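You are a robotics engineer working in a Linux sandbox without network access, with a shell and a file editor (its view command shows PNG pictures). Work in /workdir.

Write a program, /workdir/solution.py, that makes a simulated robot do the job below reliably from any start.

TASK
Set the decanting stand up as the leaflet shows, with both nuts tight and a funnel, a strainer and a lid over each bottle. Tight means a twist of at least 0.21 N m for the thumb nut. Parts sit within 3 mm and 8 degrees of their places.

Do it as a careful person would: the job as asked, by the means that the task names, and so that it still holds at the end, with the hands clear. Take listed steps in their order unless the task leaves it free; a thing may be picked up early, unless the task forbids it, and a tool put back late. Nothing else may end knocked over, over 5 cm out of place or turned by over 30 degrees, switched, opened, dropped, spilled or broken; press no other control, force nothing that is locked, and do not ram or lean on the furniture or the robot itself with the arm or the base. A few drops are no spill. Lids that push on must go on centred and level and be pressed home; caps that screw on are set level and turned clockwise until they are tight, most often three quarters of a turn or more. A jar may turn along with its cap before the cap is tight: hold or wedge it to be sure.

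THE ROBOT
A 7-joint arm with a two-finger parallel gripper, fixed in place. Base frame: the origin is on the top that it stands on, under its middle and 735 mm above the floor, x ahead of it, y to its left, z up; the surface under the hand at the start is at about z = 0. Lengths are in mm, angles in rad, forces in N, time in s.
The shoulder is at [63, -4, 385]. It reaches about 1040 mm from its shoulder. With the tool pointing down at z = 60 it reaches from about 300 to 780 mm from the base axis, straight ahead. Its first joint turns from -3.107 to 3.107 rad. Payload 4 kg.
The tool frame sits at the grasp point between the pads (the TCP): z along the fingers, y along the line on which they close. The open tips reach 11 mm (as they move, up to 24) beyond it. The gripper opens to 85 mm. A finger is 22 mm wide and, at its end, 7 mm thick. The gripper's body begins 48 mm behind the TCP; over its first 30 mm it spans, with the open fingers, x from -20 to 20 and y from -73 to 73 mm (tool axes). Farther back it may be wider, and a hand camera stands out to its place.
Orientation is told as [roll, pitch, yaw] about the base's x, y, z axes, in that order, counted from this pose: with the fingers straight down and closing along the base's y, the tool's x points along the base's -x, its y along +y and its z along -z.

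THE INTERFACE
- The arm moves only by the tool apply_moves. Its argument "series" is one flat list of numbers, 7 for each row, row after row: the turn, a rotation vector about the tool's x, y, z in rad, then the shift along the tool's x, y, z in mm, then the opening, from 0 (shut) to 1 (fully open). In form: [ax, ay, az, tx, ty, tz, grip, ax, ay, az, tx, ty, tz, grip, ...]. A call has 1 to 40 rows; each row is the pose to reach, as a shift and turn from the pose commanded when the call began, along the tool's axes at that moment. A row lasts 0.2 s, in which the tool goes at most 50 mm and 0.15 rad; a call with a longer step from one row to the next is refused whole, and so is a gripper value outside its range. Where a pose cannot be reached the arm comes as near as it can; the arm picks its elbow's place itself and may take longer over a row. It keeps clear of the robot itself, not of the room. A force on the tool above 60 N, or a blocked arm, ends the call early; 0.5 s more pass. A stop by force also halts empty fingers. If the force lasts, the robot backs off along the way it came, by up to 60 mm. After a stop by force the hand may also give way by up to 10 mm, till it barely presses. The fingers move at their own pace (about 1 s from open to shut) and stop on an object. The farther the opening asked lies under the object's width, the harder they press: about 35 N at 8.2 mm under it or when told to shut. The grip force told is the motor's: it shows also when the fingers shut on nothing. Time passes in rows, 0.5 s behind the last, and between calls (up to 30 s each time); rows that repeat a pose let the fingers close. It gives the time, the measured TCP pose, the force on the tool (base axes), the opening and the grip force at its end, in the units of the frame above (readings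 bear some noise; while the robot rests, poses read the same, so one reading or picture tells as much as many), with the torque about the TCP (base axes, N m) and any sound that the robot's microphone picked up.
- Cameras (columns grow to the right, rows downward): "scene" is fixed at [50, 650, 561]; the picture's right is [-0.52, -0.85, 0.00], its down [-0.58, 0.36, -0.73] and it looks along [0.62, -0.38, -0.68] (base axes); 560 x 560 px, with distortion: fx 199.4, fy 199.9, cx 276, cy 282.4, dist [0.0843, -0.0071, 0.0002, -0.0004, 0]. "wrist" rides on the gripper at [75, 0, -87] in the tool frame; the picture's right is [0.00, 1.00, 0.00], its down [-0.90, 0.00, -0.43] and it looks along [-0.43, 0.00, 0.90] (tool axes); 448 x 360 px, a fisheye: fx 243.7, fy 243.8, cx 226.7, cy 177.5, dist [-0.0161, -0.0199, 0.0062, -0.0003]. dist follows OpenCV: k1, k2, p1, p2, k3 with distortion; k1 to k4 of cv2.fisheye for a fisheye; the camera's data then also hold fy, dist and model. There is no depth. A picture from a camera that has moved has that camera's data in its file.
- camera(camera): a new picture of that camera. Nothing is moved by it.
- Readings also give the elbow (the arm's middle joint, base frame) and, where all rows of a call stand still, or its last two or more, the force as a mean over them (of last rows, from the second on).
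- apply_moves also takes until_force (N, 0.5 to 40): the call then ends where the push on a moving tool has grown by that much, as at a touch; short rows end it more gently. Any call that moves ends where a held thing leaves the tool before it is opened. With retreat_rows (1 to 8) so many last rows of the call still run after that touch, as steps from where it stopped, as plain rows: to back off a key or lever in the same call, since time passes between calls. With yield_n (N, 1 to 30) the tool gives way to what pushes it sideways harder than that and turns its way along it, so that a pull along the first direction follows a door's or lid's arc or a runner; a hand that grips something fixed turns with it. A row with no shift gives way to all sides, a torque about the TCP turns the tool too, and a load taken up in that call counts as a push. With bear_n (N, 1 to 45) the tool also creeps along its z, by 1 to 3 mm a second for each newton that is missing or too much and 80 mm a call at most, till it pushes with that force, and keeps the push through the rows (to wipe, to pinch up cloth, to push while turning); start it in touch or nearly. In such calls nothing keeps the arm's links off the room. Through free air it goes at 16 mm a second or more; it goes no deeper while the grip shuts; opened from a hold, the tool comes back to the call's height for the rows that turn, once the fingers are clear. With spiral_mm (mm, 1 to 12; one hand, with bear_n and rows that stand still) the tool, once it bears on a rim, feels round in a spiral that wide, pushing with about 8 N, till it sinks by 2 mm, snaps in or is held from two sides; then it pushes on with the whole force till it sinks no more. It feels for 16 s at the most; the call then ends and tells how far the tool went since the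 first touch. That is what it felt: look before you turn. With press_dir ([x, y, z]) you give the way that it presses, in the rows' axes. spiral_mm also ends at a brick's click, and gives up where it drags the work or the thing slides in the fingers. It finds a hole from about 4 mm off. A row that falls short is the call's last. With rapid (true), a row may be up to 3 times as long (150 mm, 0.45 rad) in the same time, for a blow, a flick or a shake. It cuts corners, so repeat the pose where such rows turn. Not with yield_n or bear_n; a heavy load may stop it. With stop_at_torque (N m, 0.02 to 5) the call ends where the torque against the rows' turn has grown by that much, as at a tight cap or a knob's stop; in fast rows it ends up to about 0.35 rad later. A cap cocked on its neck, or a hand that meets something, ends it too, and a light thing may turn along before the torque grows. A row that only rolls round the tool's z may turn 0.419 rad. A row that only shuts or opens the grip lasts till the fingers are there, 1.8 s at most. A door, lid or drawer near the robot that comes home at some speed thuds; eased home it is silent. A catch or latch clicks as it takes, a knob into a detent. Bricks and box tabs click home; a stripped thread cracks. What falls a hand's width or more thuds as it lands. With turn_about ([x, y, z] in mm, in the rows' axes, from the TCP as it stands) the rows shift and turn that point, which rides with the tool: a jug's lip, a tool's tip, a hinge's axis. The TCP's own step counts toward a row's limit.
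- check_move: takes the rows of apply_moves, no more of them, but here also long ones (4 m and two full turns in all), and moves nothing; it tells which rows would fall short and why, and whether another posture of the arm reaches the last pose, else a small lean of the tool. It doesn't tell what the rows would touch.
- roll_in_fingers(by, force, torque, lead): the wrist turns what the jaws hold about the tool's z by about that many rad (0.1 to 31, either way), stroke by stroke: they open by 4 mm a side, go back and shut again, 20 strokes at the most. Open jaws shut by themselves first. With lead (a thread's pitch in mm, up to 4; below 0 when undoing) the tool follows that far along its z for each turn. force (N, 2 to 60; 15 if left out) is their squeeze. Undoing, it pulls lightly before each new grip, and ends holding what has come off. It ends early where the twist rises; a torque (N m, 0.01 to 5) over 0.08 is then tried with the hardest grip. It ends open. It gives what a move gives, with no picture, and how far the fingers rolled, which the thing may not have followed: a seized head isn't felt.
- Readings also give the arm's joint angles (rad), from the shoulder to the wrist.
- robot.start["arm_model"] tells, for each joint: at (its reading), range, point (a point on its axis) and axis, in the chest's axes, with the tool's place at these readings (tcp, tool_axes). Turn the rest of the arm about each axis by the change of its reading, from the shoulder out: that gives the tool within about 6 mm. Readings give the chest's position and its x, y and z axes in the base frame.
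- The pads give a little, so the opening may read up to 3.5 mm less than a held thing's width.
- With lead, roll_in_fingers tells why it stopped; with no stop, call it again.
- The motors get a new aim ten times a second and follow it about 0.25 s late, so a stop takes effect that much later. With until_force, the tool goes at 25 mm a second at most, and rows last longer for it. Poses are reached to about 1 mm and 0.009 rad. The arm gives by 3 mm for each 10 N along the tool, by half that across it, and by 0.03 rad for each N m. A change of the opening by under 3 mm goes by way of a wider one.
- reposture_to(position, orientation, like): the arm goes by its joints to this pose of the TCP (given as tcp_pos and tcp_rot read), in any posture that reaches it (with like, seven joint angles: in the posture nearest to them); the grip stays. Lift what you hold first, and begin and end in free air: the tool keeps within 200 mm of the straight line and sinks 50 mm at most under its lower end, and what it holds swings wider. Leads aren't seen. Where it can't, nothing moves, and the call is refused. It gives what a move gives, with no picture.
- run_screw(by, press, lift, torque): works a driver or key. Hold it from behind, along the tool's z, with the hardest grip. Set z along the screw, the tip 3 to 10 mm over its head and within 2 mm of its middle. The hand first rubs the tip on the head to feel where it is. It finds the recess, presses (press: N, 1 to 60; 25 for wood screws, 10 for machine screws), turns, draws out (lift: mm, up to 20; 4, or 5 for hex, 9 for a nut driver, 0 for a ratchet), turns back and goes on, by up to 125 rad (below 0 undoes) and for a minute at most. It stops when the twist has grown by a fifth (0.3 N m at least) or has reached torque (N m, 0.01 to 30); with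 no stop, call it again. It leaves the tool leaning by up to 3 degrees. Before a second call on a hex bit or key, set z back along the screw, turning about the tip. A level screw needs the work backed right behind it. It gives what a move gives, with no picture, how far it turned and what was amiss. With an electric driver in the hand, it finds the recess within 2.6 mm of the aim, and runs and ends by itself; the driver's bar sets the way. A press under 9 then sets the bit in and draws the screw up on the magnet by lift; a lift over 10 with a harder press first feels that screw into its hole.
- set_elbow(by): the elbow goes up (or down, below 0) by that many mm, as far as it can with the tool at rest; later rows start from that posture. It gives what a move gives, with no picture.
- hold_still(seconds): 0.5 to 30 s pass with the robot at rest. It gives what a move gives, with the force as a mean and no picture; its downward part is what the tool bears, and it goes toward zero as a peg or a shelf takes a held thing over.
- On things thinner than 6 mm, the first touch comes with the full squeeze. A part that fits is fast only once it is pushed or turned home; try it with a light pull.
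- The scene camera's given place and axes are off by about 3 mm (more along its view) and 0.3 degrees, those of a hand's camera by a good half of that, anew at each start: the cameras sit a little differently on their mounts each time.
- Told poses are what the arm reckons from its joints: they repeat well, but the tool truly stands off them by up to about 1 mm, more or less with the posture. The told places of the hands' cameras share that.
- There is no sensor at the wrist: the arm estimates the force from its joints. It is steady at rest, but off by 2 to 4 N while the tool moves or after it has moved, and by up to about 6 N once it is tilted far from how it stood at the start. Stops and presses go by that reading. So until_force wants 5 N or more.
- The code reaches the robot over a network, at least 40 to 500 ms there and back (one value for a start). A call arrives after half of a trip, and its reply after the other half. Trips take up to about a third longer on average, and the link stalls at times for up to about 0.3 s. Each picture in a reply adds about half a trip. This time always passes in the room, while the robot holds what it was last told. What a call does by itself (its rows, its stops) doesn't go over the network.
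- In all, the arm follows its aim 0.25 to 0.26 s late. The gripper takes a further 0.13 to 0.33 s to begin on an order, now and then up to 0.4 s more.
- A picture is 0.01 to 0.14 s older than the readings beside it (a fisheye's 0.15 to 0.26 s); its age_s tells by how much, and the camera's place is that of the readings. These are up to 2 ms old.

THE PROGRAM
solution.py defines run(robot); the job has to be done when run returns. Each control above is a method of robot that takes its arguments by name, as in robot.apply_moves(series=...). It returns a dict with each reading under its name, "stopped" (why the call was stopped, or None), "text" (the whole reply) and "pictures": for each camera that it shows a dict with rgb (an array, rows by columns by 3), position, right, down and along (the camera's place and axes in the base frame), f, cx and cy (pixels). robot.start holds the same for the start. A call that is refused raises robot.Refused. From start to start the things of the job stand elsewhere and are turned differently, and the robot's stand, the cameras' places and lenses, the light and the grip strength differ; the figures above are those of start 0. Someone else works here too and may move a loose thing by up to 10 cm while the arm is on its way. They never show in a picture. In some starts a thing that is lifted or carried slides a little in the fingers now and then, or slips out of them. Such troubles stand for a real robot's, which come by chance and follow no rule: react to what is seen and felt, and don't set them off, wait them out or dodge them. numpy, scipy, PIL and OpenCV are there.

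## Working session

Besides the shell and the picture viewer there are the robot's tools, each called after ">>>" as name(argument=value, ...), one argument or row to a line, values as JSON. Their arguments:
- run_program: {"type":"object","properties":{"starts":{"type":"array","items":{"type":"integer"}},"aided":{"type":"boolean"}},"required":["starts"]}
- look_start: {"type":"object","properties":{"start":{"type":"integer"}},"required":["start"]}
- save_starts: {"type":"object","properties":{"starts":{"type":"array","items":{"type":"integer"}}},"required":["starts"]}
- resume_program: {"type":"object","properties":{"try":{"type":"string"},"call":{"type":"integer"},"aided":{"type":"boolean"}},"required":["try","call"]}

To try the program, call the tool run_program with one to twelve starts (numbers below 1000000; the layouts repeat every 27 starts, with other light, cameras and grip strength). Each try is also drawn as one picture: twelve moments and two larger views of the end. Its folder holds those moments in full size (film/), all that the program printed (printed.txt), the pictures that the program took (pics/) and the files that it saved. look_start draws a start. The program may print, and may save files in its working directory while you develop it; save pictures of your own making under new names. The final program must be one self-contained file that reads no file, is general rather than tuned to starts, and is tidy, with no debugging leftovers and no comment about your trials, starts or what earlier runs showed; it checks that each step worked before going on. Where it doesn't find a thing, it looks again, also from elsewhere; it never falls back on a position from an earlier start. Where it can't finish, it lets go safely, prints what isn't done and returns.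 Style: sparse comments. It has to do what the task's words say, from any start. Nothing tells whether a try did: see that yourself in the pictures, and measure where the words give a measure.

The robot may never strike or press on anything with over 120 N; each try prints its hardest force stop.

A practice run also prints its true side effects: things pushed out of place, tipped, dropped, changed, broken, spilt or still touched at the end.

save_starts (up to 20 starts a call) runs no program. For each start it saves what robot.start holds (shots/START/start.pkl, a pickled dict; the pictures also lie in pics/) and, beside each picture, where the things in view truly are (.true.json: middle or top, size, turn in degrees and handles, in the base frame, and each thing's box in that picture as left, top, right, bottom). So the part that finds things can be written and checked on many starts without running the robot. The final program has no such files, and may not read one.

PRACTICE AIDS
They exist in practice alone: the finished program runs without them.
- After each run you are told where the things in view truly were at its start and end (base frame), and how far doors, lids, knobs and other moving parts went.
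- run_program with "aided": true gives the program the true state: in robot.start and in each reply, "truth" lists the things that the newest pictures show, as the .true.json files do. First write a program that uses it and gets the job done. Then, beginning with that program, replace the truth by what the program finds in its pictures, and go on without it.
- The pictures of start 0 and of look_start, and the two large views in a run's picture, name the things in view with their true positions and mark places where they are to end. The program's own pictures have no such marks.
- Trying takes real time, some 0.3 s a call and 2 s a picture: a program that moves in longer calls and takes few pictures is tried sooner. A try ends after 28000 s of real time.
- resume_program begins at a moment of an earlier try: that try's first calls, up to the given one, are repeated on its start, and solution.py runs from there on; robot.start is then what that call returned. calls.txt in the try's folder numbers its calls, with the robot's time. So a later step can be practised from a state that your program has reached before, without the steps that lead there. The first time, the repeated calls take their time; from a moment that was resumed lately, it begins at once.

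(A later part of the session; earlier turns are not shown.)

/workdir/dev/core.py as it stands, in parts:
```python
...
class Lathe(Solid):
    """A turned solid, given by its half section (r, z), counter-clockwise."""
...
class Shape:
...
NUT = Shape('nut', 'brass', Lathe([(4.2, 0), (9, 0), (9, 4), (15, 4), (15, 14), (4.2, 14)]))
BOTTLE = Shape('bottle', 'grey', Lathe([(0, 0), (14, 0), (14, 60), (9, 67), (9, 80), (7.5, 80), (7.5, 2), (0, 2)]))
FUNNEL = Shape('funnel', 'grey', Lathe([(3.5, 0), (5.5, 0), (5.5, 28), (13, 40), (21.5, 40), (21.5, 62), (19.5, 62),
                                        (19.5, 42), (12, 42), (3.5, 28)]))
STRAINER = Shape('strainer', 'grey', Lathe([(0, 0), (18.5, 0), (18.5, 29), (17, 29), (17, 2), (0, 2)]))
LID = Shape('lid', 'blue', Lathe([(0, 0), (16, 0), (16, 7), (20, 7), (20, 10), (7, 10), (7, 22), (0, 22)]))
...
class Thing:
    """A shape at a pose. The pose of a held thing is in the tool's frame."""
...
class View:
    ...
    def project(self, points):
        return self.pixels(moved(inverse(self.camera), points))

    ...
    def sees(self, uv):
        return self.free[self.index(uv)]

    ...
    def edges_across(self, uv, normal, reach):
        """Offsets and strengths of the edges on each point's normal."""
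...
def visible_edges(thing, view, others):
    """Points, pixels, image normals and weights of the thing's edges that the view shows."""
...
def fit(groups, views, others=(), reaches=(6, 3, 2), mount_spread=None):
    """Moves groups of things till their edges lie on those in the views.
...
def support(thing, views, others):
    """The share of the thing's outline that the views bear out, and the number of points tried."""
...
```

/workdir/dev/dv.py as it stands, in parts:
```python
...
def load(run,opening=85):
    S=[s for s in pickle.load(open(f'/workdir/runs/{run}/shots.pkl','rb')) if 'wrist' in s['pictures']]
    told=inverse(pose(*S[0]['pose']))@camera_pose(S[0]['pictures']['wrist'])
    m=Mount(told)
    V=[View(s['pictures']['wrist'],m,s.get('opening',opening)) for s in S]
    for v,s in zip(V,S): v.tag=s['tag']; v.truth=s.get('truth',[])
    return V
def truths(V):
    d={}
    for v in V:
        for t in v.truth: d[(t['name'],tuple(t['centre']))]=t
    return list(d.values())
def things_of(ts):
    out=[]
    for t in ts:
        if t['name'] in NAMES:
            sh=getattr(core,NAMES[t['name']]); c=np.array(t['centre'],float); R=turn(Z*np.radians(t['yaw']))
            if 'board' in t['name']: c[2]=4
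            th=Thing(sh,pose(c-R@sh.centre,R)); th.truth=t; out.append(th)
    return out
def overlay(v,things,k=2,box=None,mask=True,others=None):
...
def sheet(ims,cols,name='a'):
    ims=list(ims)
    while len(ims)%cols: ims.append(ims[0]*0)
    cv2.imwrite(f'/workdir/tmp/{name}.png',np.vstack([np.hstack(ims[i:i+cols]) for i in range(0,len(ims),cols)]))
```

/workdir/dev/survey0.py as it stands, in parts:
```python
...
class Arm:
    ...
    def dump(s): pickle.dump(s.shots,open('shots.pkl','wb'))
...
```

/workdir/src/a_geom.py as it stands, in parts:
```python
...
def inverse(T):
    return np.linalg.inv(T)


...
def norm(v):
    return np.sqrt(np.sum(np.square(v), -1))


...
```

```bash
cd /workdir; cat src/h_plan.py; cat dev/build.py dev/dv.py dev/survey0.py; cat tmp/t10.py tmp/t11.py
```

```text
# ---------------------------------------------------------------- grips and places

Grip = collections.namedtuple('Grip', 'T width wide cost')
Plan = collections.namedtuple('Plan', 'cost grip spin goal')

# For round parts: bands (lower end, upper end, width, cost) with holds (height on the axis, depth behind the tips).
BANDS = {
    BOTTLE: [((0, 60, 28, 0), [(50, 14), (52, 8), (38, 11), (26, 11), (38, 6)])],
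    SLEEVE: [((0, 102, 18, 0), [(88, 14), (80, 7), (55, 7)])],
    NUT: [((4, 14, 30, 0), [(9, 6.5), (9, 4.5), (10, 3), (9, 11)])],
    FUNNEL: [((40, 62, 42, 0), [(53, 8), (54, 4), (51, 14)])],
    STRAINER: [((0, 29, 37, 0), [(25, 3.4), (22, 5), (17, 6), (15, 13)])],
    LID: [((10, 22, 14, 0), [(17, 5), (18, 3), (17, 1.5)]), ((7, 10, 40, 1.5), [(8.5, 4), (8.5, 9)])],
}
SEAT = {NEST: 10, BOTTLE: 13, SLEEVE: 14, BAR: 116, NUT: 131, FUNNEL: 84, STRAINER: 126, LID: 149}
ENTRY = {NEST: 14, BOTTLE: 26, SLEEVE: POST_TOP, BAR: POST_TOP, NUT: POST_TOP, FUNNEL: 124, STRAINER: 146, LID: 155}
BEARER = {NEST: BASE, BOTTLE: NEST, SLEEVE: BASE, BAR: BASE, NUT: BASE, FUNNEL: BAR, STRAINER: FUNNEL, LID: STRAINER}
TIGHT_NUT = 124


def hold(anchor, lean, width, depth, yaw=0):
    axes = turn(Z * yaw) @ turn(Y * lean) @ OUTWARD
    return pose(anchor - axes[:, 2] * (tip_reach(width) - depth), axes)


def clear_of_own(shape, T, width):
    x, y, z = moved(inverse(T), shape.skin).T
    fingers = (abs(y) > width / 2 + .8) & (abs(x) < 12) & (z < tip_reach(width) + 1)
    return not (fingers | (abs(x) < 24) & (z < -42) | (z < -72)).any()


@functools.lru_cache(None)
def grips(shape):
    """The ways to hold a shape, best first: the tool's pose in the shape's frame."""
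    found = []
    if shape.round:
        for (low, high, width, cost), holds in BANDS[shape]:
            for (rank, (height, depth)), lean in itertools.product(enumerate(holds), np.radians(np.arange(-180, 180, 11.25))):
                T = hold(height * Z, lean, width, depth)
                x, _, z = moved(inverse(T), np.outer(span(low, high, .5), Z)).T
                touch = np.sum((abs(x) < 11) & (z < tip_reach(width))) / 2
                if touch > min(5, high - low - 1) and clear_of_own(shape, T, width):
                    merit = cost + .15 * rank + abs(lean) * (3 if shape is NUT else 1.2) + max(8 - touch, 0) / 3
                    found += [Grip(T, width, width + 18, merit), Grip(T, width, width + 8, merit + .6)]
    else:
        width, height = 2 * shape.high[1], shape.high[2] / 2
        for lean, x, depth in itertools.product(np.radians(np.arange(-40, 41, 10)), (0, -20, 20), (7, 5, 2.5, 0)):
            merit = 2 * abs(lean) + abs(x) / 30 + (7 - depth) / 6 + (shape is NEST)
            found.append(Grip(hold(np.array([x, 0, height]), lean, width, depth), width, width + 14, merit))
        if shape is NEST:
            found += [Grip(hold(16 * Z, lean, 41.5, 7.5, np.pi / 2), 41.5, 53.5, 4 * abs(lean)) for lean in (0, -.15, .15)]
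    return sorted(found, key=lambda grip: grip.cost)


def spins(shape):
    """The turns about its own axis that leave the shape the same."""
    return pose(np.zeros(3), turn(np.outer(np.arange(0, TAU, TAU / 36 if shape.round else np.pi), Z)))


def placing_costs(shape, grip, goal, heights, base):
    """The tool poses that set a held shape at the goal, and their costs. The camera should overlook the base."""
    poses = goal @ spins(shape) @ grip.T
    costs = heights.cost(poses, grip.width, release_width(grip)) + strain(pose(Z * 90) @ poses) / 3
    if base:
        costs += norm((moved(poses, 60 * X) - base.centre)[:, :2]) / 200
    return poses, costs


def release_width(grip):
    return min(grip.wide, grip.width + 9)


def plans(part, goals, heights, base=None):
    """Ways to take the part and set it at one of the goals, (pose, cost), best first."""
    found, turned = [], spins(part.shape)
    for grip in grips(part.shape):
        if found and grip.cost > min(plan.cost for plan in found) - .5 and len(found) > 12:
            break
        taking = heights.cost(part.T @ turned @ grip.T, grip.wide, grip.width)
        if np.isfinite(taking).any():
            placing, goal = min((extra + placing_costs(part.shape, grip, T, heights, base)[1].min(), k)
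                                for k, (T, extra) in enumerate(goals))
            found += [Plan(grip.cost + taking[k] + placing, grip, turned[k], goal)
                      for k in np.argsort(taking)[:8:2] if np.isfinite(taking[k] + placing)]
    return sorted(found, key=lambda plan: plan.cost)


def vantages(target, heights, scene, opening, distances=(210, 250, 300, 360), apart=60):
    """Pairs of tool poses from which the camera overlooks the target, best first."""
    options = grid(distances, (0, .25, .5, .75), (0, -.8, .8, -1.6, 1.6, -2.3, 2.3), (0, -.35, .35))
    distance, lean, roll, bank = options.T
    bearing = turn(Z * np.arctan2(*(target - SHOULDER)[1::-1]))
    axes = bearing @ turn(np.outer(bank, X) - np.outer(lean, Y)) @ turn(np.outer(roll, Z)) @ OUTWARD
    eyes = target - distance[:, None] * (axes @ unit(np.array([-.17, 0, 1])))
    pairs = pose(eyes - axes @ [75, 0, -87], axes)[:, None] @ pose(np.outer([-apart, apart], Y))
    costs = strain(pairs).sum(1) / 2 + distance / 100
    order = np.argsort(costs)[:min(80, np.isfinite(costs).sum())]
    for k in order:
        eyes = moved(pairs[k], np.array([75., 0, -87]))
        line = target + np.linspace(.2, 1, 25)[:, None, None] * (eyes - target)
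        hidden = (line[..., 2] < heights.levels[1][heights.index(line)]).any(0)
        costs[k] += 100 * (heights.hand_gaps(pairs[k], opening)[2].min() < 20) + 1.5 * hidden.sum()
    return [pairs[k] for k in order[np.argsort(costs[order])] if costs[k] < 100]

import glob,sys
src=''.join(open(f).read() for f in sorted(glob.glob('/workdir/src/*.py'))).rstrip('\n')+'\n'
open('/workdir/dev/core.py','w').write(src)
if len(sys.argv)>1:
    extra=''.join('\n\n'+open(f'/workdir/dev/{a}.py').read() for a in sys.argv[1:] if a!='final')
    open('/workdir/solution.py','w').write(src+extra)
print(len(src.splitlines()),'lines')
import pickle,sys,time,json
sys.path.insert(0,'/workdir/dev')
from core import *
np.set_printoptions(precision=2,suppress=True,linewidth=170)
NAMES={'steel stand base':'BASE','bottle nest':'NEST','funnel bar':'BAR','spacer sleeve':'SLEEVE','open frosted bottle':'BOTTLE','cup funnel':'FUNNEL','strainer cup':'STRAINER','dust lid':'LID','thumb nut':'NUT','first decanting stand parts board':'PEG_BOARD','second decanting stand parts board':'TUBE_BOARD'}
import core
def load(run,opening=85):
    S=[s for s in pickle.load(open(f'/workdir/runs/{run}/shots.pkl','rb')) if 'wrist' in s['pictures']]
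    told=inverse(pose(*S[0]['pose']))@camera_pose(S[0]['pictures']['wrist'])
    m=Mount(told)
    V=[View(s['pictures']['wrist'],m,s.get('opening',opening)) for s in S]
    for v,s in zip(V,S): v.tag=s['tag']; v.truth=s.get('truth',[])
    return V
def truths(V):
    d={}
    for v in V:
        for t in v.truth: d[(t['name'],tuple(t['centre']))]=t
    return list(d.values())
def things_of(ts):
    out=[]
    for t in ts:
        if t['name'] in NAMES:
            sh=getattr(core,NAMES[t['name']]); c=np.array(t['centre'],float); R=turn(Z*np.radians(t['yaw']))
            if 'board' in t['name']: c[2]=4
            th=Thing(sh,pose(c-R@sh.centre,R)); th.truth=t; out.append(th)
    return out
def overlay(v,things,k=2,box=None,mask=True,others=None):
    im=cv2.resize(v.rgb[...,::-1],None,fx=k,fy=k,interpolation=cv2.INTER_CUBIC)
    if mask:
        cs,_=cv2.findContours(cv2.resize(v.free.astype('u1'),None,fx=k,fy=k,interpolation=0),cv2.RETR_LIST,cv2.CHAIN_APPROX_NONE); cv2.drawContours(im,cs,-1,(255,0,255),1)
    for t in things:
        if not in_view(t,v): continue
        p,uv,n,w=visible_edges(t,v,things if others is None else others)
        for a in (uv+.5)*k-.5: cv2.circle(im,(int(a[0]*8),int(a[1]*8)),8 if k>2.5 else 4,(0,255,0),-1,cv2.LINE_AA,3)
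    if box is not None:
        c=v.project(box[0]); h=box[1]; pad=int(400*k)
        im=cv2.copyMakeBorder(im,pad,pad,pad,pad,0); x,y=(c*k).astype(int)+pad; h=int(h*k); im=im[y-h:y+h,x-h:x+h]
    return im
def sheet(ims,cols,name='a'):
    ims=list(ims)
    while len(ims)%cols: ims.append(ims[0]*0)
    cv2.imwrite(f'/workdir/tmp/{name}.png',np.vstack([np.hstack(ims[i:i+cols]) for i in range(0,len(ims),cols)]))
import numpy as np, time, os, sys, pickle
from scipy.spatial.transform import Rotation as Rot
R0=np.diag([-1.,1,-1])
def rot(rpy): return Rot.from_euler('xyz',rpy).as_matrix()@R0
def rpy(R): return Rot.from_matrix(R@R0.T).as_euler('xyz')
def rv(w): return Rot.from_rotvec(w).as_matrix()
def lg(R): return Rot.from_matrix(R).as_rotvec()
class Kin:
    def __init__(s,st):
        m=st['arm_model']; o=np.array(st['chest position'])
        s.at=np.array(m['at']); s.lim=np.array(m['range']); s.pt=np.array(m['point'])+o; s.ax=np.array(m['axis']); s.ax/=np.linalg.norm(s.ax,axis=1)[:,None]
        s.p=np.array(m['tcp'])+o; u,_,vt=np.linalg.svd(np.array(m['tool_axes']).T); s.R=u@vt
    def fk(s,q):
        R=np.eye(3); t=np.zeros(3); P=[];A=[]
        for i,Q in enumerate(rv(s.ax*(q-s.at)[:,None])):
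            P.append(R@s.pt[i]+t); A.append(R@s.ax[i])
            t=R@(s.pt[i]-Q@s.pt[i])+t; R=R@Q
        return R@s.p+t,R@s.R,np.array(P),np.array(A)
    def ik(s,p,R,q=None):
        az=np.arctan2(p[1],p[0]-60)
        yaw=np.arctan2(-R[1,0],-R[0,0])
        q=np.array([az,.6,0,1.5,0,1.0,(yaw-az)%(2*np.pi)-np.pi]) if q is None else np.array(q)
        for i in range(100):
            pp,RR,P,A=s.fk(q); e=np.r_[(p-pp)/300,lg(R@RR.T)]
            J=np.vstack([np.cross(A,pp-P).T/300,A.T]); Ji=J.T@np.linalg.inv(J@J.T+1e-4*np.eye(6))
            n=np.zeros(7); n[2]=-.3*q[2]
            dq=Ji@e+(np.eye(7)-Ji@J)@n*(i<60); dq*=min(1,.3/np.abs(dq).max()); q=np.clip(q+dq,s.lim[:,0],s.lim[:,1])
            if np.abs(dq).max()<1e-4: break
        return q,np.linalg.norm(e)<2e-3
class Arm:
    def __init__(s,robot):
        s.r=robot; s.last=robot.start; s.p=np.array(s.last['tcp_pos']); s.R=rot(s.last['tcp_rot']); s.g=s.last['opening']/85; s.g=min(s.g,1.)
        s.kin=Kin(robot.start) if 'arm_model' in robot.start else None; s.shots=[]
    def log(s,tag):
        l=s.last
        print(tag,l['t'],l['stopped'],'p',l['tcp_pos'],'err',(np.array(l['tcp_pos'])-s.p).round(2), lg(rot(l['tcp_rot'])@s.R.T).round(4),'F',l['contact_force'],'M',l['moment'],'o',l['opening'],l['gripper_force'],'q',l['joint angles'])
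    def go(s,p=None,R=None,g=None,step=40,hold=0,**kw):
        p=s.p if p is None else np.array(p,float); R=s.R if R is None else R; g=s.g if g is None else g
        d=s.R.T@(p-s.p); w=lg(s.R.T@R)
        n=int(max(1,np.ceil(np.linalg.norm(d)/step),np.ceil(np.linalg.norm(w)/0.14)))
        rows=[[*(w*k/n),*(d*k/n),g] for k in list(range(1,n+1))+[n]*hold]
        s.last=s.r.apply_moves(series=[float(v) for r in rows for v in r],**kw)
        s.p,s.R,s.g=p,R,g
        pass
        if kw: print(s.last['text'].replace('\n',' | '))
        if s.last['stopped'] or kw: s.sync()
    def sync(s): s.p=np.array(s.last['tcp_pos']); s.R=rot(s.last['tcp_rot'])
    def jump(s,p,R):
        q,ok=s.kin.ik(np.array(p,float),R)
        s.last=s.r.reposture_to(position=[float(v) for v in p],orientation=[float(v) for v in rpy(R)],like=[float(v) for v in q])
        s.p,s.R=np.array(p,float),R
        s.log(f'jump {ok} {q.round(2)}')
    def look(s,tag='',cam='wrist'):
        r=s.r.camera(camera=cam); r['tag']=tag; r['pose']=(np.array(s.last['tcp_pos']),rot(s.last['tcp_rot'])); s.shots.append(r); return r
    def dump(s): pickle.dump(s.shots,open('shots.pkl','wb'))
CAMR=np.array([[0,1,0],[-0.9024,0,-0.4311],[-0.4311,0,0.9024]]).T
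def viewpose(target,yaw,tilt,dist,up=0.25):
    R=rot([0,0,yaw])@rv([0,tilt,0])
    ray=R@CAMR@np.array([0,-np.sin(up),np.cos(up)])
    return np.array(target)-ray*dist-R@np.array([75,0,-87]),R
def Rz(a): return rv([0,0,a])
def polar(a,p,R):
    S=np.array([60,0,0.])
    def dec(p,R):
        az=np.arctan2(p[1],p[0]-60); L=Rz(-az)@R@R0.T@Rz(-np.pi); z=L[:,2]; c=np.cross([0,0,1],z); s=np.linalg.norm(c); sw=c/max(s,1e-9)*np.arctan2(s,z[2])
        return np.array([az,np.hypot(p[0]-60,p[1]),p[2],sw[0],sw[1],lg(rv(-sw)@L)[2]])
    def enc(v): return S+[v[1]*np.cos(v[0]),v[1]*np.sin(v[0]),v[2]],Rz(v[0])@rv([v[3],v[4],0])@Rz(v[5]+np.pi)@R0
    a.sync(); A,B=dec(a.p,a.R),dec(p,R); q7=a.last['joint angles'][6]; A[5]=(A[5]-q7+np.pi)%(2*np.pi)-np.pi+q7
    d=np.abs(B-A); n=int(np.ceil(max(np.linalg.norm([d[0]*max(A[1],B[1]),d[1],d[2]])/45,(abs(B[0]+B[5]-A[0]-A[5])+np.hypot(d[3],d[4])+.6*d[0])/.14,1)))
    P=[enc(A+(B-A)*k/n) for k in range(1,n+1)]
    for i in range(0,n,19):
        rows=[[*lg(a.R.T@RR),*(a.R.T@(pp-a.p)),1.] for pp,RR in P[i:i+19]]
        a.last=a.r.apply_moves(series=[float(v) for r in rows+rows[-1:] for v in r]); a.p,a.R=P[i:i+19][-1]
    pass
def run(robot):
    t0=time.time()
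    a=Arm(robot)
    bar=[t for t in robot.start['truth'] if t['name']=='funnel bar'][0]
    sl=[np.array(t['centre'][:2]) for t in robot.start['truth'] if 'sleeve' in t['name']]
    ang=-np.pi/4 if bar['yaw']<-30 else 0
    F=Rz(ang); c=F.T@np.array(bar['centre']); L=np.array([c[0]+245,min(c[1]+235,575),0])
    az0=np.arctan2(a.p[1],a.p[0]-60)
    a.go([*a.p[:2],370])
    for da in (.8,0,-.8):
        az=min(az0+da,1.65)
        polar(a,np.array([60+400*np.cos(az),400*np.sin(az),380]),rot([0,0,az+np.pi])@rv([0,.55,0])); a.look('ring')
    for i,x in enumerate((430,270,110,-50,-210,-370)):
        for y in ((-370,-170) if i%2==0 else (-170,-370)):
            c=F@(L+[x,y,0]); r=np.hypot(c[0]-60,c[1]); az=np.arctan2(c[1],c[0]-60)
            if r<170: continue
            tilt=np.clip((r-560)/650,0,.6)+.1
            R=rot([0,0,az+np.pi])@rv([0,tilt,0]); ray=R@CAMR@np.array([0,-np.sin(.25),np.cos(.25)])
            p=c-ray*350/-ray[2]-R@np.array([75,0,-87])
            rr=np.hypot(p[0]-60,p[1])
            if rr<240: p[:2]=[60+240*np.cos(az),240*np.sin(az)]
            polar(a,p,R); a.look('grid')
    a.look('scene','scene')
    a.dump()
import sys,glob; sys.path.insert(0,'/workdir/dev')
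from dv import *
runs=sys.argv[1:] or sorted(r.split('/')[-1] for r in glob.glob('runs/009*')+glob.glob('runs/010*'))
for r in runs:
    V=load(r); ts=truths(V); st=r.split('start')[1]
    for f in ('scene','wrist'): ts+=json.load(open(f"shots/{st}/pics/000_{f}.true.json"))['things']
    S=Scene(); S.rejects=[]; t0=time.time(); ok=S.find_leaflet(V[:3]); t1=time.time()
    if not ok: print(r,'NO LEAFLET'); continue
    S.survey(V); t2=time.time()
    T=things_of(ts); out=[]
    for t in S.things[2:]:
        m=min([u for u in T if u.shape is t.shape],key=lambda u:norm(u.centre-t.centre),default=None)
        if m is None: out.append(f'{t.shape.name}?'); continue
        e=norm((m.centre-t.centre)[:2]); tl=np.degrees(np.arccos(t.axis[2]))
        bad=e>(6 if not m.truth['tilt'] else 14) or abs(tl-m.truth['tilt'])>10
        out.append(f"{t.shape.name}:{t.merit:.2f}/{t.rough:.2f}"+(f"!!e{e:.0f} tilt{tl:.0f}/{m.truth['tilt']}@{t.centre.round()}" if bad else ''))
    print(r,f'{t1-t0:.0f}s {t2-t1:.0f}s',S.bench[:2,3],V[0].mount.T[:3,3]-V[0].mount.told[:3,3],'MISSING' if S.missing() else '',[s.name for s in S.missing()]); print('  ',' '.join(out)); print('   rej',' '.join(f'{t.shape.name}:{t.merit:.2f}/{t.rough:.2f}' for t in S.rejects if t.merit>.2))
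    seen=set()
    for m in T:
        key=(m.shape.name,tuple((m.centre/8).round()))
        if key in seen or any(t.shape is m.shape and norm((m.centre-t.centre)[:2])<15 for t in S.things): continue
        seen.add(key); sp,ro=core.DEBUG[m.shape]; d=[norm(a-m.centre[:2]) for a in sp]
        near=[round(x[0],2) for x in ro if norm((moved(x[1][0],m.shape.centre)-m.centre)[:2])<20]
        print('   LOST',m.shape.name,m.centre,m.truth['tilt'],'seed',np.argmin(d),'of',len(d),round(min(d)),'rough',near,'top',np.round(sorted([x[0] for x in ro])[::-1][:7],2))
    pickle.dump([(t.shape.name if t.shape.colour!='wood' else ('peg_board' if t.shape is PEG_BOARD else 'tube_board'),t.T) for t in S.things],open(f'tmp/det_{r}.pkl','wb'))
    if len(runs)==1: sheet([overlay(V[i],S.things,1.4) for i in range(min(12,len(V)))],3)
import sys,glob; sys.path.insert(0,'/workdir/dev')
from dv import *
for s in (0,3,6,24,25,9,27,54):
    d=pickle.load(open(f'/workdir/shots/{s}/start.pkl','rb'))
    class R: start=d
    a=Arm(R); e,w,b,r=posture(a.tool); print(e,d['elbow'],round(b,2),round(r,2),d['joint angles'], to_polar(a.tool,a.joints[6]), abs(from_polar(to_polar(a.tool,0)[None])[0]-a.tool).max())
for sh in set(STEPS): print(sh.name,len(grips(sh)))
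for f in sorted(glob.glob('tmp/det_*.pkl')):
    S=Scene(); S.things=[Thing(getattr(core,n.upper()) if n!='robot' else PEDESTAL,T) for n,T in pickle.load(open(f,'rb'))]
    L=S.all(LEAFLET)[0]; S.bench=pose(L.T[:3,3]*[1,1,0],turn(Z*yaw_of(L.T))); base=S.all(BASE)[0]; out=[]; t0=time.time(); done=[]
    for sh in STEPS:
        part=min([t for t in S.all(sh) if t not in done],key=lambda t:t.axis[2])
        xs=[0] if sh in (NEST,BAR) else [-82,82] if sh in(SLEEVE,NUT) else [-31,31]
        goals=[(base.T@pose([x,0,SEAT[sh]]),0) for x in xs]
        goals=[g for g in goals if not any(t.shape is sh and norm(t.T[:3,3]-g[0][:3,3])<5 for t in done)]
        H=Heights(S,[part]); P=plans(part,goals,H,base); vs=vantages(part.centre,H,S,85)
        if P:
            p=P[0]; tl=np.degrees(np.arccos(-(part.T@p.spin@p.grip.T)[2,2])); th=np.degrees(np.arccos(-p.grip.T[2,2]))
            out.append(f'{sh.name}:{p.cost:.1f}'+(f'(th{th:.0f},tilt{tl:.0f})' if th>1 or tl>8 else '')+('' if vs else 'NOVIEW'))
        else: out.append(f'{sh.name}:NONE@{part.centre.round()}')
        part.T=goals[P[0].goal if P else 0][0]@pose(Z*(-7 if sh is NUT else 0)); done.append(part)
    print(f[8:-4],f'{time.time()-t0:.0f}s',' '.join(out),flush=True)
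```

View /workdir/start0/pics/000_scene.png

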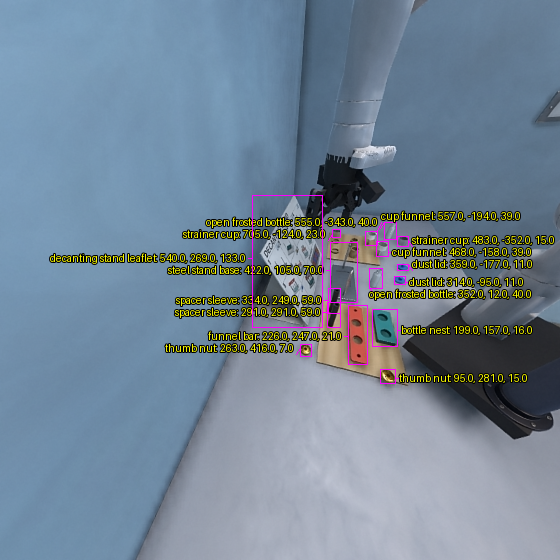

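```bash
cd /workdir; cat tmp/list.py tmp/sheet.py; python3 tmp/list.py 0 4 9; ls runs/008_start4 runs/008_start4/pics | head -40; ls runs/006_start4; cat shots/4/pics/000_scene.true.json | head -c 2500
```

```text
import json,pickle,sys,math
for s in map(int,sys.argv[1:]):
    d=json.load(open(f'/workdir/shots/{s}/pics/000_scene.true.json'))['things']
    w=json.load(open(f'/workdir/shots/{s}/pics/000_wrist.true.json'))['things']
    seen={(t['name'],tuple(t['centre'])):t for t in d+w}
    out=[]
    for t in sorted(seen.values(),key=lambda t:t['name']):
        n=t['name'].replace('decanting stand ','').replace('open frosted ','').replace('steel stand ','').replace('spacer ','').replace('thumb ','').replace('dust ','').replace(' cup','').replace('cup ','').replace('bottle nest','nest').replace('funnel bar','bar')
        c=[int(v) for v in t['centre']]
        out.append(f"{n}{c}".replace(' ','')+(f"y{int(t['yaw'])}" if n in('base','nest','bar','leaflet') or 'board' in n else '')+(f"T{t['tilt']}" if t['tilt'] else ''))
    print(s,' '.join(out))
import pickle,cv2,numpy as np,sys
S=pickle.load(open(sys.argv[1]+'/shots.pkl','rb'))
idx=eval(sys.argv[2]); k=float(sys.argv[3]); cols=int(sys.argv[4])
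box=eval(sys.argv[5]) if len(sys.argv)>5 else (0,0,448,360)
ims=[]
for i in idx:
    if i>=len(S): continue
    c=list(S[i]['pictures'].values())[0]
    im=cv2.resize(c['rgb'][box[1]:box[3],box[0]:box[2],::-1],None,fx=k,fy=k,interpolation=cv2.INTER_CUBIC)
    cv2.putText(im,f"{i} {S[i]['tag']}",(4,16),0,.5,(0,255,255),1); ims.append(im)
while len(ims)%cols: ims.append(ims[0]*0)
cv2.imwrite('tmp/a.png',np.vstack([np.hstack(ims[i:i+cols]) for i in range(0,len(ims),cols)]))
0 nest[199,157,16]y-45 funnel[468,-158,39] funnel[557,-194,39] leaflet[540,269,133]y-47 lid[314,-95,11] lid[359,-177,11] bar[226,247,21]y-45 bottle[555,-343,40] bottle[352,12,40] sleeve[334,249,59] sleeve[291,291,59] base[422,105,70]y-44 strainer[705,-124,23] strainer[483,-352,15] nut[95,281,15] nut[263,416,7]
4 nest[80,252,16]y0 funnel[551,597,31] funnel[542,248,39] lid[266,407,11] lid[349,175,11] bar[35,335,21]y0 bottle[646,231,48] bottle[606,376,48] secondpartsboard[545,330,25]y0 sleeve[110,412,59] sleeve[50,412,59] base[284,297,70]y-3 strainer[727,215,15] strainer[661,138,15] nut[254,203,7] nut[-59,496,7]
9 nest[-115,512,8]y82 funnel[273,167,31] funnel[714,273,31] leaflet[268,512,133]y-1 lid[607,273,19] lid[523,166,19] bar[35,285,21]y0 bottle[385,359,14]T90 bottle[554,486,40] sleeve[110,362,59] sleeve[50,362,59] base[275,287,70]y-2 strainer[639,395,19]T19 strainer[725,185,15] nut[83,232,15] nut[-133,339,7]
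runs/008_start4:
calls.txt
film
film.png
pics
printed.txt
shots.pkl
solution.py

runs/008_start4/pics:
152_wrist.json
152_wrist.png
158_wrist.json
158_wrist.png
163_wrist.json
163_wrist.png
169_wrist.json
169_wrist.png
175_wrist.json
175_wrist.png
178_wrist.json
178_wrist.png
180_wrist.json
180_wrist.png
184_wrist.json
184_wrist.png
188_wrist.json
188_wrist.png
194_wrist.json
194_wrist.png
197_wrist.json
197_wrist.png
199_wrist.json
199_wrist.png
202_wrist.json
202_wrist.png
207_wrist.json
207_wrist.png
212_wrist.json
212_wrist.png
calls.txt
film
film.png
pics
printed.txt
shots.pkl
solution.py
{"time_s": 0.0, "things": [{"name": "steel stand base", "centre": [284.0, 297.0, 70.0], "size": [200.0, 90.0, 139.0], "yaw": -3.0, "tilt": 0, "foot_top_z": [0.0, 139.0], "box": [259, 242, 334, 290]}, {"name": "bottle nest", "centre": [80.0, 252.0, 16.0], "size": [120.0, 52.0, 16.0], "yaw": 0.0, "tilt": 0, "foot_top_z": [8.0, 24.0], "box": [336, 220, 382, 248]}, {"name": "funnel bar", "centre": [35.0, 335.0, 21.0], "size": [200.0, 42.0, 8.0], "yaw": 0.0, "tilt": 0, "foot_top_z": [17.0, 25.0], "box": [349, 239, 422, 271]}, {"name": "spacer sleeve", "centre": [110.0, 412.0, 59.0], "size": [18.0, 18.0, 102.0], "yaw": 0.0, "tilt": 0, "foot_top_z": [8.0, 110.0], "box": [364, 276, 386, 292]}, {"name": "open frosted bottle", "centre": [646.0, 231.0, 48.0], "size": [28.0, 28.0, 80.0], "yaw": 48.0, "tilt": 0, "foot_top_z": [8.0, 88.0], "box": [149, 267, 171, 284]}, {"name": "cup funnel", "centre": [551.0, 597.0, 31.0], "size": [43.0, 43.0, 62.0], "yaw": 157.0, "tilt": 0, "foot_top_z": [0.0, 62.0], "box": [214, 399, 235, 422]}, {"name": "strainer cup", "centre": [727.0, 215.0, 15.0], "size": [37.0, 37.0, 29.0], "yaw": 86.0, "tilt": 0, "foot_top_z": [0.0, 29.0], "box": [124, 272, 143, 289]}, {"name":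 "dust lid", "centre": [266.0, 407.0, 11.0], "size": [40.0, 40.0, 22.0], "yaw": 106.0, "tilt": 0, "foot_top_z": [0.0, 22.0], "box": [306, 295, 320, 310]}, {"name": "spacer sleeve", "centre": [50.0, 412.0, 59.0], "size": [18.0, 18.0, 102.0], "yaw": 0.0, "tilt": 0, "foot_top_z": [8.0, 110.0], "box": [385, 269, 409, 286]}, {"name": "open frosted bottle", "centre": [606.0, 376.0, 48.0], "size": [28.0, 28.0, 80.0], "yaw": -71.0, "tilt": 0, "foot_top_z": [8.0, 88.0], "box": [175, 317, 196, 331]}, {"name": "cup funnel", "centre": [542.0, 248.0, 39.0], "size": [43.0, 43.0, 62.0], "yaw": 21.0, "tilt": 0, "foot_top_z": [8.0, 70.0], "box": [190, 260, 208, 279]}, {"name": "strainer cup", "centre": [661.0, 138.0, 15.0], "size": [37.0, 37.0, 29.0], "yaw": -2.0, "tilt": 0, "foot_top_z": [0.0, 29.0], "box": [145, 242, 162, 257]}, {"name": "dust lid", "centre": [349.0, 175.0, 11.0], "size": [40.0, 40.0, 22.0], "yaw": -85.0, "tilt": 0, "foot_top_z": [0.0, 22.0], "box": [256, 229, 270, 242]}, {"name": "thumb nut", "centre": [254.0, 203.0, 7.0], "size": [30.0, 30.0, 14.0], "yaw": -93.0, "tilt": 0, "foot_top_z": [0.0, 14.0], "box": [291, 230, 302, 241]}, {"name": "thumb nut", "centre": [-59.0, 496.0, 7.0], "size": [30.0, 30.0, 14.0], "yaw": 99.0, "tilt": 0, "foot_top_z": [0.0, 14.0], "box": [4
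```

```bash
cd /workdir; python3 - <<'E'
import pickle
for r in ('004_start4','006_start4','008_start4'):
    S=pickle.load(open(f'runs/{r}/shots.pkl','rb'))
    print(r,[(i,s['tag'],s.get('opening')) for i,s in enumerate(S)])
E
python3 tmp/sheet.py runs/008_start4 'range(15)' 0.8 4; cat tmp/t9.py | head -50
```

```text
004_start4 [(0, 'base', None), (1, 'base', None), (2, 'lid', None), (3, 'lid', None), (4, 'nut', None), (5, 'nut', None), (6, 'funnel', None), (7, 'strainer', None), (8, 'strainer', None), (9, 'bottle', None), (10, 'nest', None), (11, 'nest', None), (12, 'bar', None), (13, 'sleeve', None), (14, 'board2', None), (15, 'board2', None)]
006_start4 [(0, 'pre nest', None), (1, 'held nest', None), (2, 'over nest', None), (3, 'in nest', None), (4, 'done nest', None), (5, 'pre bottle', None), (6, 'held bottle', None), (7, 'over bottle', None), (8, 'in bottle', None), (9, 'done bottle', None), (10, 'pre bottle', None), (11, 'held bottle', None), (12, 'over bottle', None), (13, 'in bottle', None), (14, 'done bottle', None), (15, 'pre sleeve', None), (16, 'held sleeve', None), (17, 'over sleeve', None), (18, 'in sleeve', None), (19, 'done sleeve', None), (20, 'pre sleeve', None), (21, 'held sleeve', None), (22, 'over sleeve', None), (23, 'in sleeve', None), (24, 'done sleeve', None), (25, 'pre bar', None), (26, 'held bar', None), (27, 'over bar', None), (28, 'in bar', None), (29, 'done bar', None), (30, 'pre nut', None), (31, 'held nut', None), (32, 'over nut', None), (33, 'in nut', None)]
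008_start4 [(0, 'nut', None), (1, 'nut', None), (2, 'pre cup funnel', None), (3, 'held cup funnel', None), (4, 'over cup funnel', None), (5, 'in cup funnel', None), (6, 'done cup funnel', None), (7, 'pre strainer', None), (8, 'held strainer', None), (9, 'over strainer', None), (10, 'in strainer', None), (11, 'done strainer', None), (12, 'pre lid', None), (13, 'held lid', None), (14, 'over lid', None), (15, 'in lid', None), (16, 'done lid', None), (17, 'pre nest', None), (18, 'held nest', None), (19, 'over nest', None), (20, 'in nest', None), (21, 'done nest', None), (22, 'stand', None), (23, 'stand', None)]
import sys,glob; sys.path.insert(0,'/workdir/dev')
from dv import *
V=load(sys.argv[1]); ts=truths(V); T=things_of(ts)
t0=time.time(); C=[Clues(v,[]) for v in V]; print('clues',time.time()-t0)
cols={'red':(0,0,255),'teal':(160,160,0),'blue':(255,0,0),'wood':(60,120,180),'brass':(0,255,255),'black':(60,60,60),'grey':(170,170,170)}
ims=[]
for i in (0,4,7,12):
    v=V[i]; im=v.rgb*0
    for k in ('grey','black','wood','red','teal','blue','brass'): im[v.colours[k]>0]=cols[k]
    ims+=[v.rgb[...,::-1],im,np.dstack([np.clip(C[i].maps.max(0).astype(int)*2.5,0,255).astype('u1')]*3),np.dstack([(C[i].busy*255).astype('u1')]*3)]
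sheet(ims,4)
```

View /workdir/tmp/a.png

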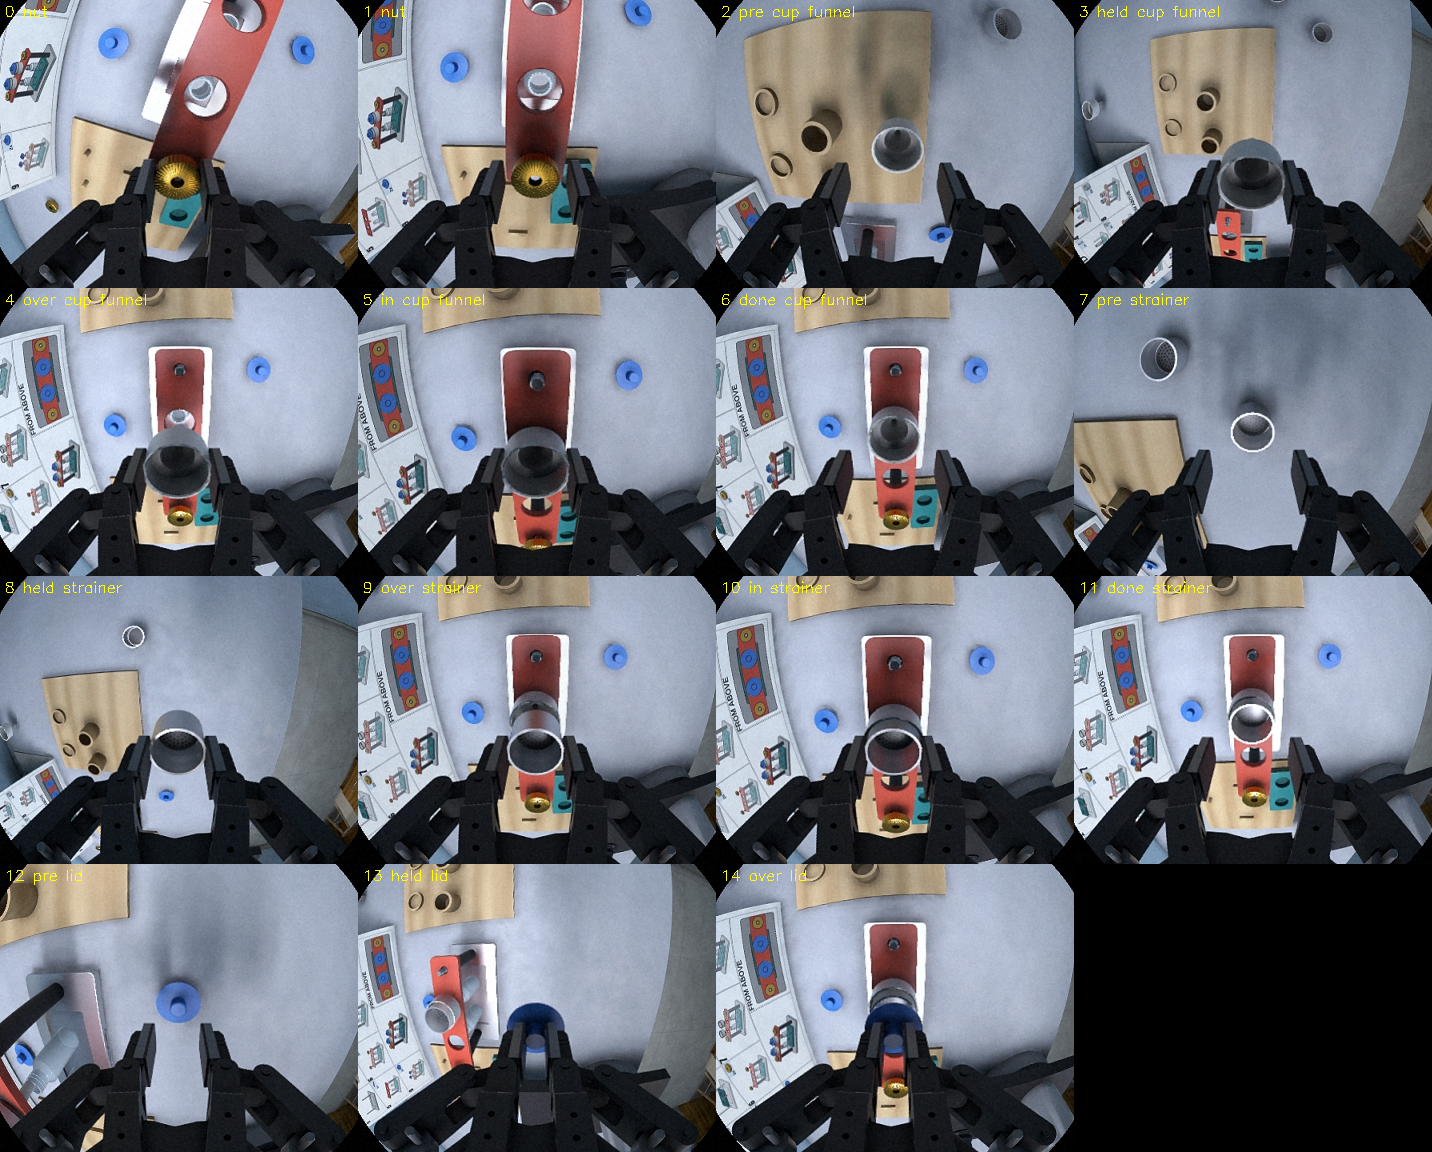

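```bash
cd /workdir; cat > tmp/p1.py <<'E'
import sys; sys.path.insert(0,'/workdir/dev')
from dv import *
V=load('004_start4'); T=things_of(truths(V))
for t in T:
    if t.shape.name in('funnel','strainer','lid','nut','bottle'): t.T[2,3]=round(t.T[2,3]/8)*8
for k in range(3):
    fit([([t],(2,2,.2,.002,.002,.03)) for t in T if t.shape.colour!='wood'],V,T,(5,3,2),(2,2,2,.004,.004,.004))
m=V[0].mount; print(inverse(m.told)@m.T)
pickle.dump(m.T,open('tmp/mount4.pkl','wb'))
ims=[]
for sh,idx in ((LID,(2,3)),(NUT,(4,5)),(FUNNEL,(6,15)),(STRAINER,(7,8)),(BOTTLE,(9,14))):
    for i in idx:
        v=V[i]; t=min([t for t in T if t.shape is sh],key=lambda t:norm(v.project(t.centre)-v.middle))
        h=t.shape.radius/norm(t.centre-v.eye)*244*1.15
        print(sh.name,i,t.T[:3,3],support(t,[v],T))
        for th in ([],[t]):
            ims.append(cv2.resize(overlay(v,th,6,(t.centre,h),False,T),(300,300)))
sheet(ims,4)
E
python3 tmp/p1.py
```

```text
[[ 1.   -0.   -0.    2.45]
 [ 0.    1.    0.   -0.05]
 [ 0.   -0.    1.    1.8 ]
 [ 0.    0.    0.    1.  ]]
lid 2 [348.87 175.18  -0.27] (np.float64(0.7841802499154161), np.float64(87.34050344149597))
lid 3 [348.87 175.18  -0.27] (np.float64(0.5343780602952679), np.float64(99.6))
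nut 4 [253.39 203.55   0.36] (np.float64(0.6254253360875505), np.float64(62.905893673119635))
nut 5 [253.39 203.55   0.36] (np.float64(0.6246989299444967), np.float64(63.199999999999996))
funnel 6 [550.84 597.55  -0.23] (np.float64(0.6187477247897686), np.float64(162.39999999999998))
funnel 15 [541.57 247.08   8.37] (np.float64(0.6517063656326562), np.float64(161.00960142684795))
strainer 7 [659.93 137.53   0.43] (np.float64(0.5654542566503228), np.float64(119.50416304308766))
strainer 8 [659.93 137.53   0.43] (np.float64(0.4158696209746502), np.float64(125.0))
bottle 9 [606.09 375.5    7.94] (np.float64(0.7048632943986339), np.float64(104.67423330288611))
bottle 14 [606.09 375.5    7.94] (np.float64(0.6947234381179929), np.float64(108.35210532099919))
```

View /workdir/tmp/a.png

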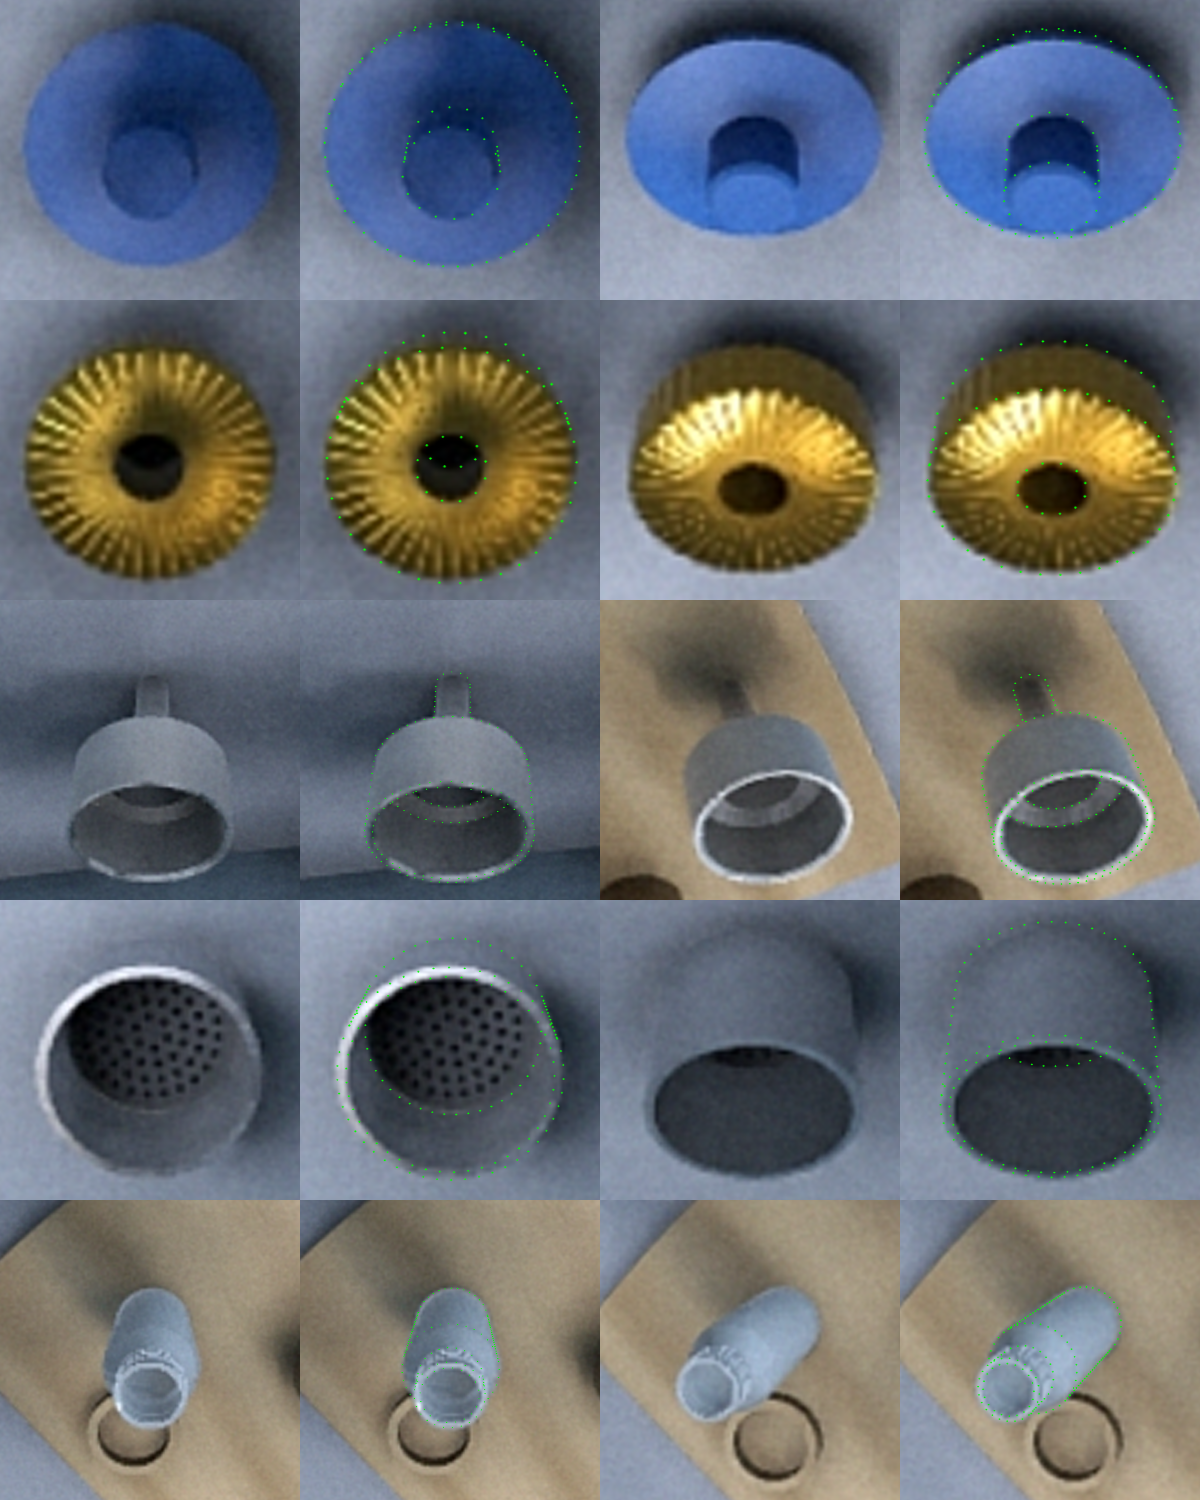

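```bash
cd /workdir; cat > tmp/p2.py <<'E'
import sys; sys.path.insert(0,'/workdir/dev')
from dv import *
V=load('004_start4'); T=things_of(truths(V))
M=pickle.load(open('tmp/mount4.pkl','rb')); V[0].mount.T=M
def load2(run):
    S=pickle.load(open(f'runs/{run}/shots.pkl','rb')); out=[]
    for s in S:
        v=View(s['pictures']['wrist'],V[0].mount,s['opening'] if 'opening' in s else 45); v.tag=s['tag']; v.truth=s.get('truth',[]); out.append(v)
    return out
S=pickle.load(open('runs/008_start4/shots.pkl','rb')); print(S[3].keys())
W=load2('008_start4')+load2('006_start4')
F={'lid':(lambda a,b,c,d,e:[(0,0),(16,0),(16,a),(b,a),(b,c),(d,c),(d,e),(0,e)],[7,20,10,7,22],14),
 'nut':(lambda a,b,c:[(a,0),(9,0),(9,b),(c,b),(c,14),(a,14)],[4.2,4,15],30),
 'funnel':(lambda a,b,c,d,e,f,g:[(3.5,0),(a,0),(a,28),(13,b),(c,b),(c,g),(d,g),(d,e),(f,e),(3.5,28)],[5.5,40,21.5,19.5,42,12,62],42),
 'strainer':(lambda a,b,c,d:[(0,0),(a,0),(a,d),(b,d),(b,c),(0,c)],[18.5,17,2,29],37),
 'bottle':(lambda a,b,c,d,e:[(0,0),(a,0),(a,b),(c,d),(c,80),(e,80),(e,2),(0,2)],[14,60,9,67,7.5],28),
 'sleeve':(lambda a,b:[(b,0),(a,0),(a,102),(b,102)],[9,5.2],18)}
def score(cases):
    s=n=0
    for t,vs in cases:
        for v in vs:
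            _,uv,nr,w=visible_edges(t,v,[])
            if len(uv):
                o,st=v.edges_across(uv,nr,2); s+=w@(st*np.exp(-.5*(o/.6)**2)).max(1); n+=w.sum()
    return s/n
for name,(f,p,wd) in F.items():
    p=np.array(p,float); cases=[]
    for t in T:
        if t.shape.name==name:
            t.T[2,3]=round(t.T[2,3]/8)*8
            vs=[v for v in V if norm(v.eye-t.centre)<260 and v.sees(v.project(t.centre))]
            if vs: cases.append((t,vs,(2,2,.5,.002,.002,.03)))
    for i,v in enumerate(W):
        if v.tag.startswith('held') and name in v.tag:
            tr=min([t for t in things_of(v.truth) if t.shape.name==name],key=lambda t:norm(t.centre-v.tool[:3,3]),default=None)
            if tr: 
                h=Thing(tr.shape,inverse(v.tool)@tr.T,True); cases.append((h,[v],(2,2,2,.01,.02,.01)))
    for it in range(3):
        sh=Shape(name,'x',Lathe(f(*p)))
        for t,vs,sp in cases: t.shape=sh; fit([([t],sp)],vs,[],(4,2,2))
        for k in range(len(p)):
            best=[]
            for d in np.arange(-1,1.1,.2):
                q=p.copy(); q[k]+=d; sh=Shape(name,'x',Lathe(f(*q)))
                for t,_,_ in cases: t.shape=sh
                best.append((score([c[:2] for c in cases]),d))
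            p[k]+=max(best)[1]
        print(name,len(cases),sum(len(c[1]) for c in cases),p,round(max(best)[0],3))
    print([c[0].T[:3,3] for c in cases])
E
OPENBLAS_NUM_THREADS=1 python3 tmp/p2.py
```

```text
dict_keys(['stopped', 'text', 'taken', 'truth', 'pictures', 'tag', 'pose'])
lid 2 5 [ 8.  20.   9.6  6.8 22. ] 0.652
lid 2 5 [ 8.8 20.   9.6  7.  22.2] 0.691
lid 2 5 [ 8.8 20.   9.6  7.  22.4] 0.704
[array([348.8 , 175.17,  -0.13]), array([ 0.77, -0.77, 36.58])]
nut 3 7 [ 4.2  5.  14.8] 0.697
nut 3 7 [ 4.2  4.8 14.8] 0.733
nut 3 7 [ 4.2  4.8 14.8] 0.735
[array([253.51, 203.62,   0.62]), array([-58.3 , 496.31,  -0.06]), array([-0.4 , -0.52, 26.11])]
funnel 3 5 [ 4.9 40.4 21.5 19.1 42.2 12.  61.8] 0.652
funnel 3 5 [ 4.9 40.6 21.5 19.1 42.2 12.  61.8] 0.664
funnel 3 5 [ 4.9 40.6 21.5 19.1 42.2 12.  61.8] 0.667
[array([550.72, 597.63,  -0.65]), array([541.79, 247.22,   8.72]), array([-1.82, -0.94, 68.58])]
strainer 3 5 [18.5 16.8  1.4 28.8] 0.51
strainer 3 5 [18.5 16.8  0.4 28.8] 0.536
strainer 3 5 [18.5 16.8  0.2 28.8] 0.55
[array([726.23, 215.05,  -0.48]), array([659.85, 137.8 ,   1.08]), array([-1.4 , -0.6 , 44.81])]
bottle 3 5 [14.  59.4  9.2 66.6  7.5] 0.652
bottle 3 5 [14.  58.4  9.2 66.6  7.5] 0.656
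bottle 3 5 [14.  58.   9.2 66.6  7.5] 0.662
[array([606.12, 375.44,   8.18]), array([ 2.33, -0.7 , 57.73]), array([-0.92, -0.44, 67.34])]
sleeve 4 6 [9.  5.2] 0.736
sleeve 4 6 [8.8 5.2] 0.741
sleeve 4 6 [8.8 5.2] 0.755
[array([110.46, 412.26,   8.75]), array([ 50.33, 412.32,   8.46]), array([ 0.84, -0.88, 93.34]), array([ 0.25, -0.85, 94.32])]/workdir/dev/core.py:117: RuntimeWarning: divide by zero encountered in scalar divide
  for rr, zz in (r, z) + np.outer(span(0, 1, 2.5 / norm(run))[:-1], run):
/workdir/dev/core.py:144: RuntimeWarning: invalid value encountered in divide
  share = (r * self.run[:, 0] + z * self.run[:, 1]) / norm(self.run) ** 2
```

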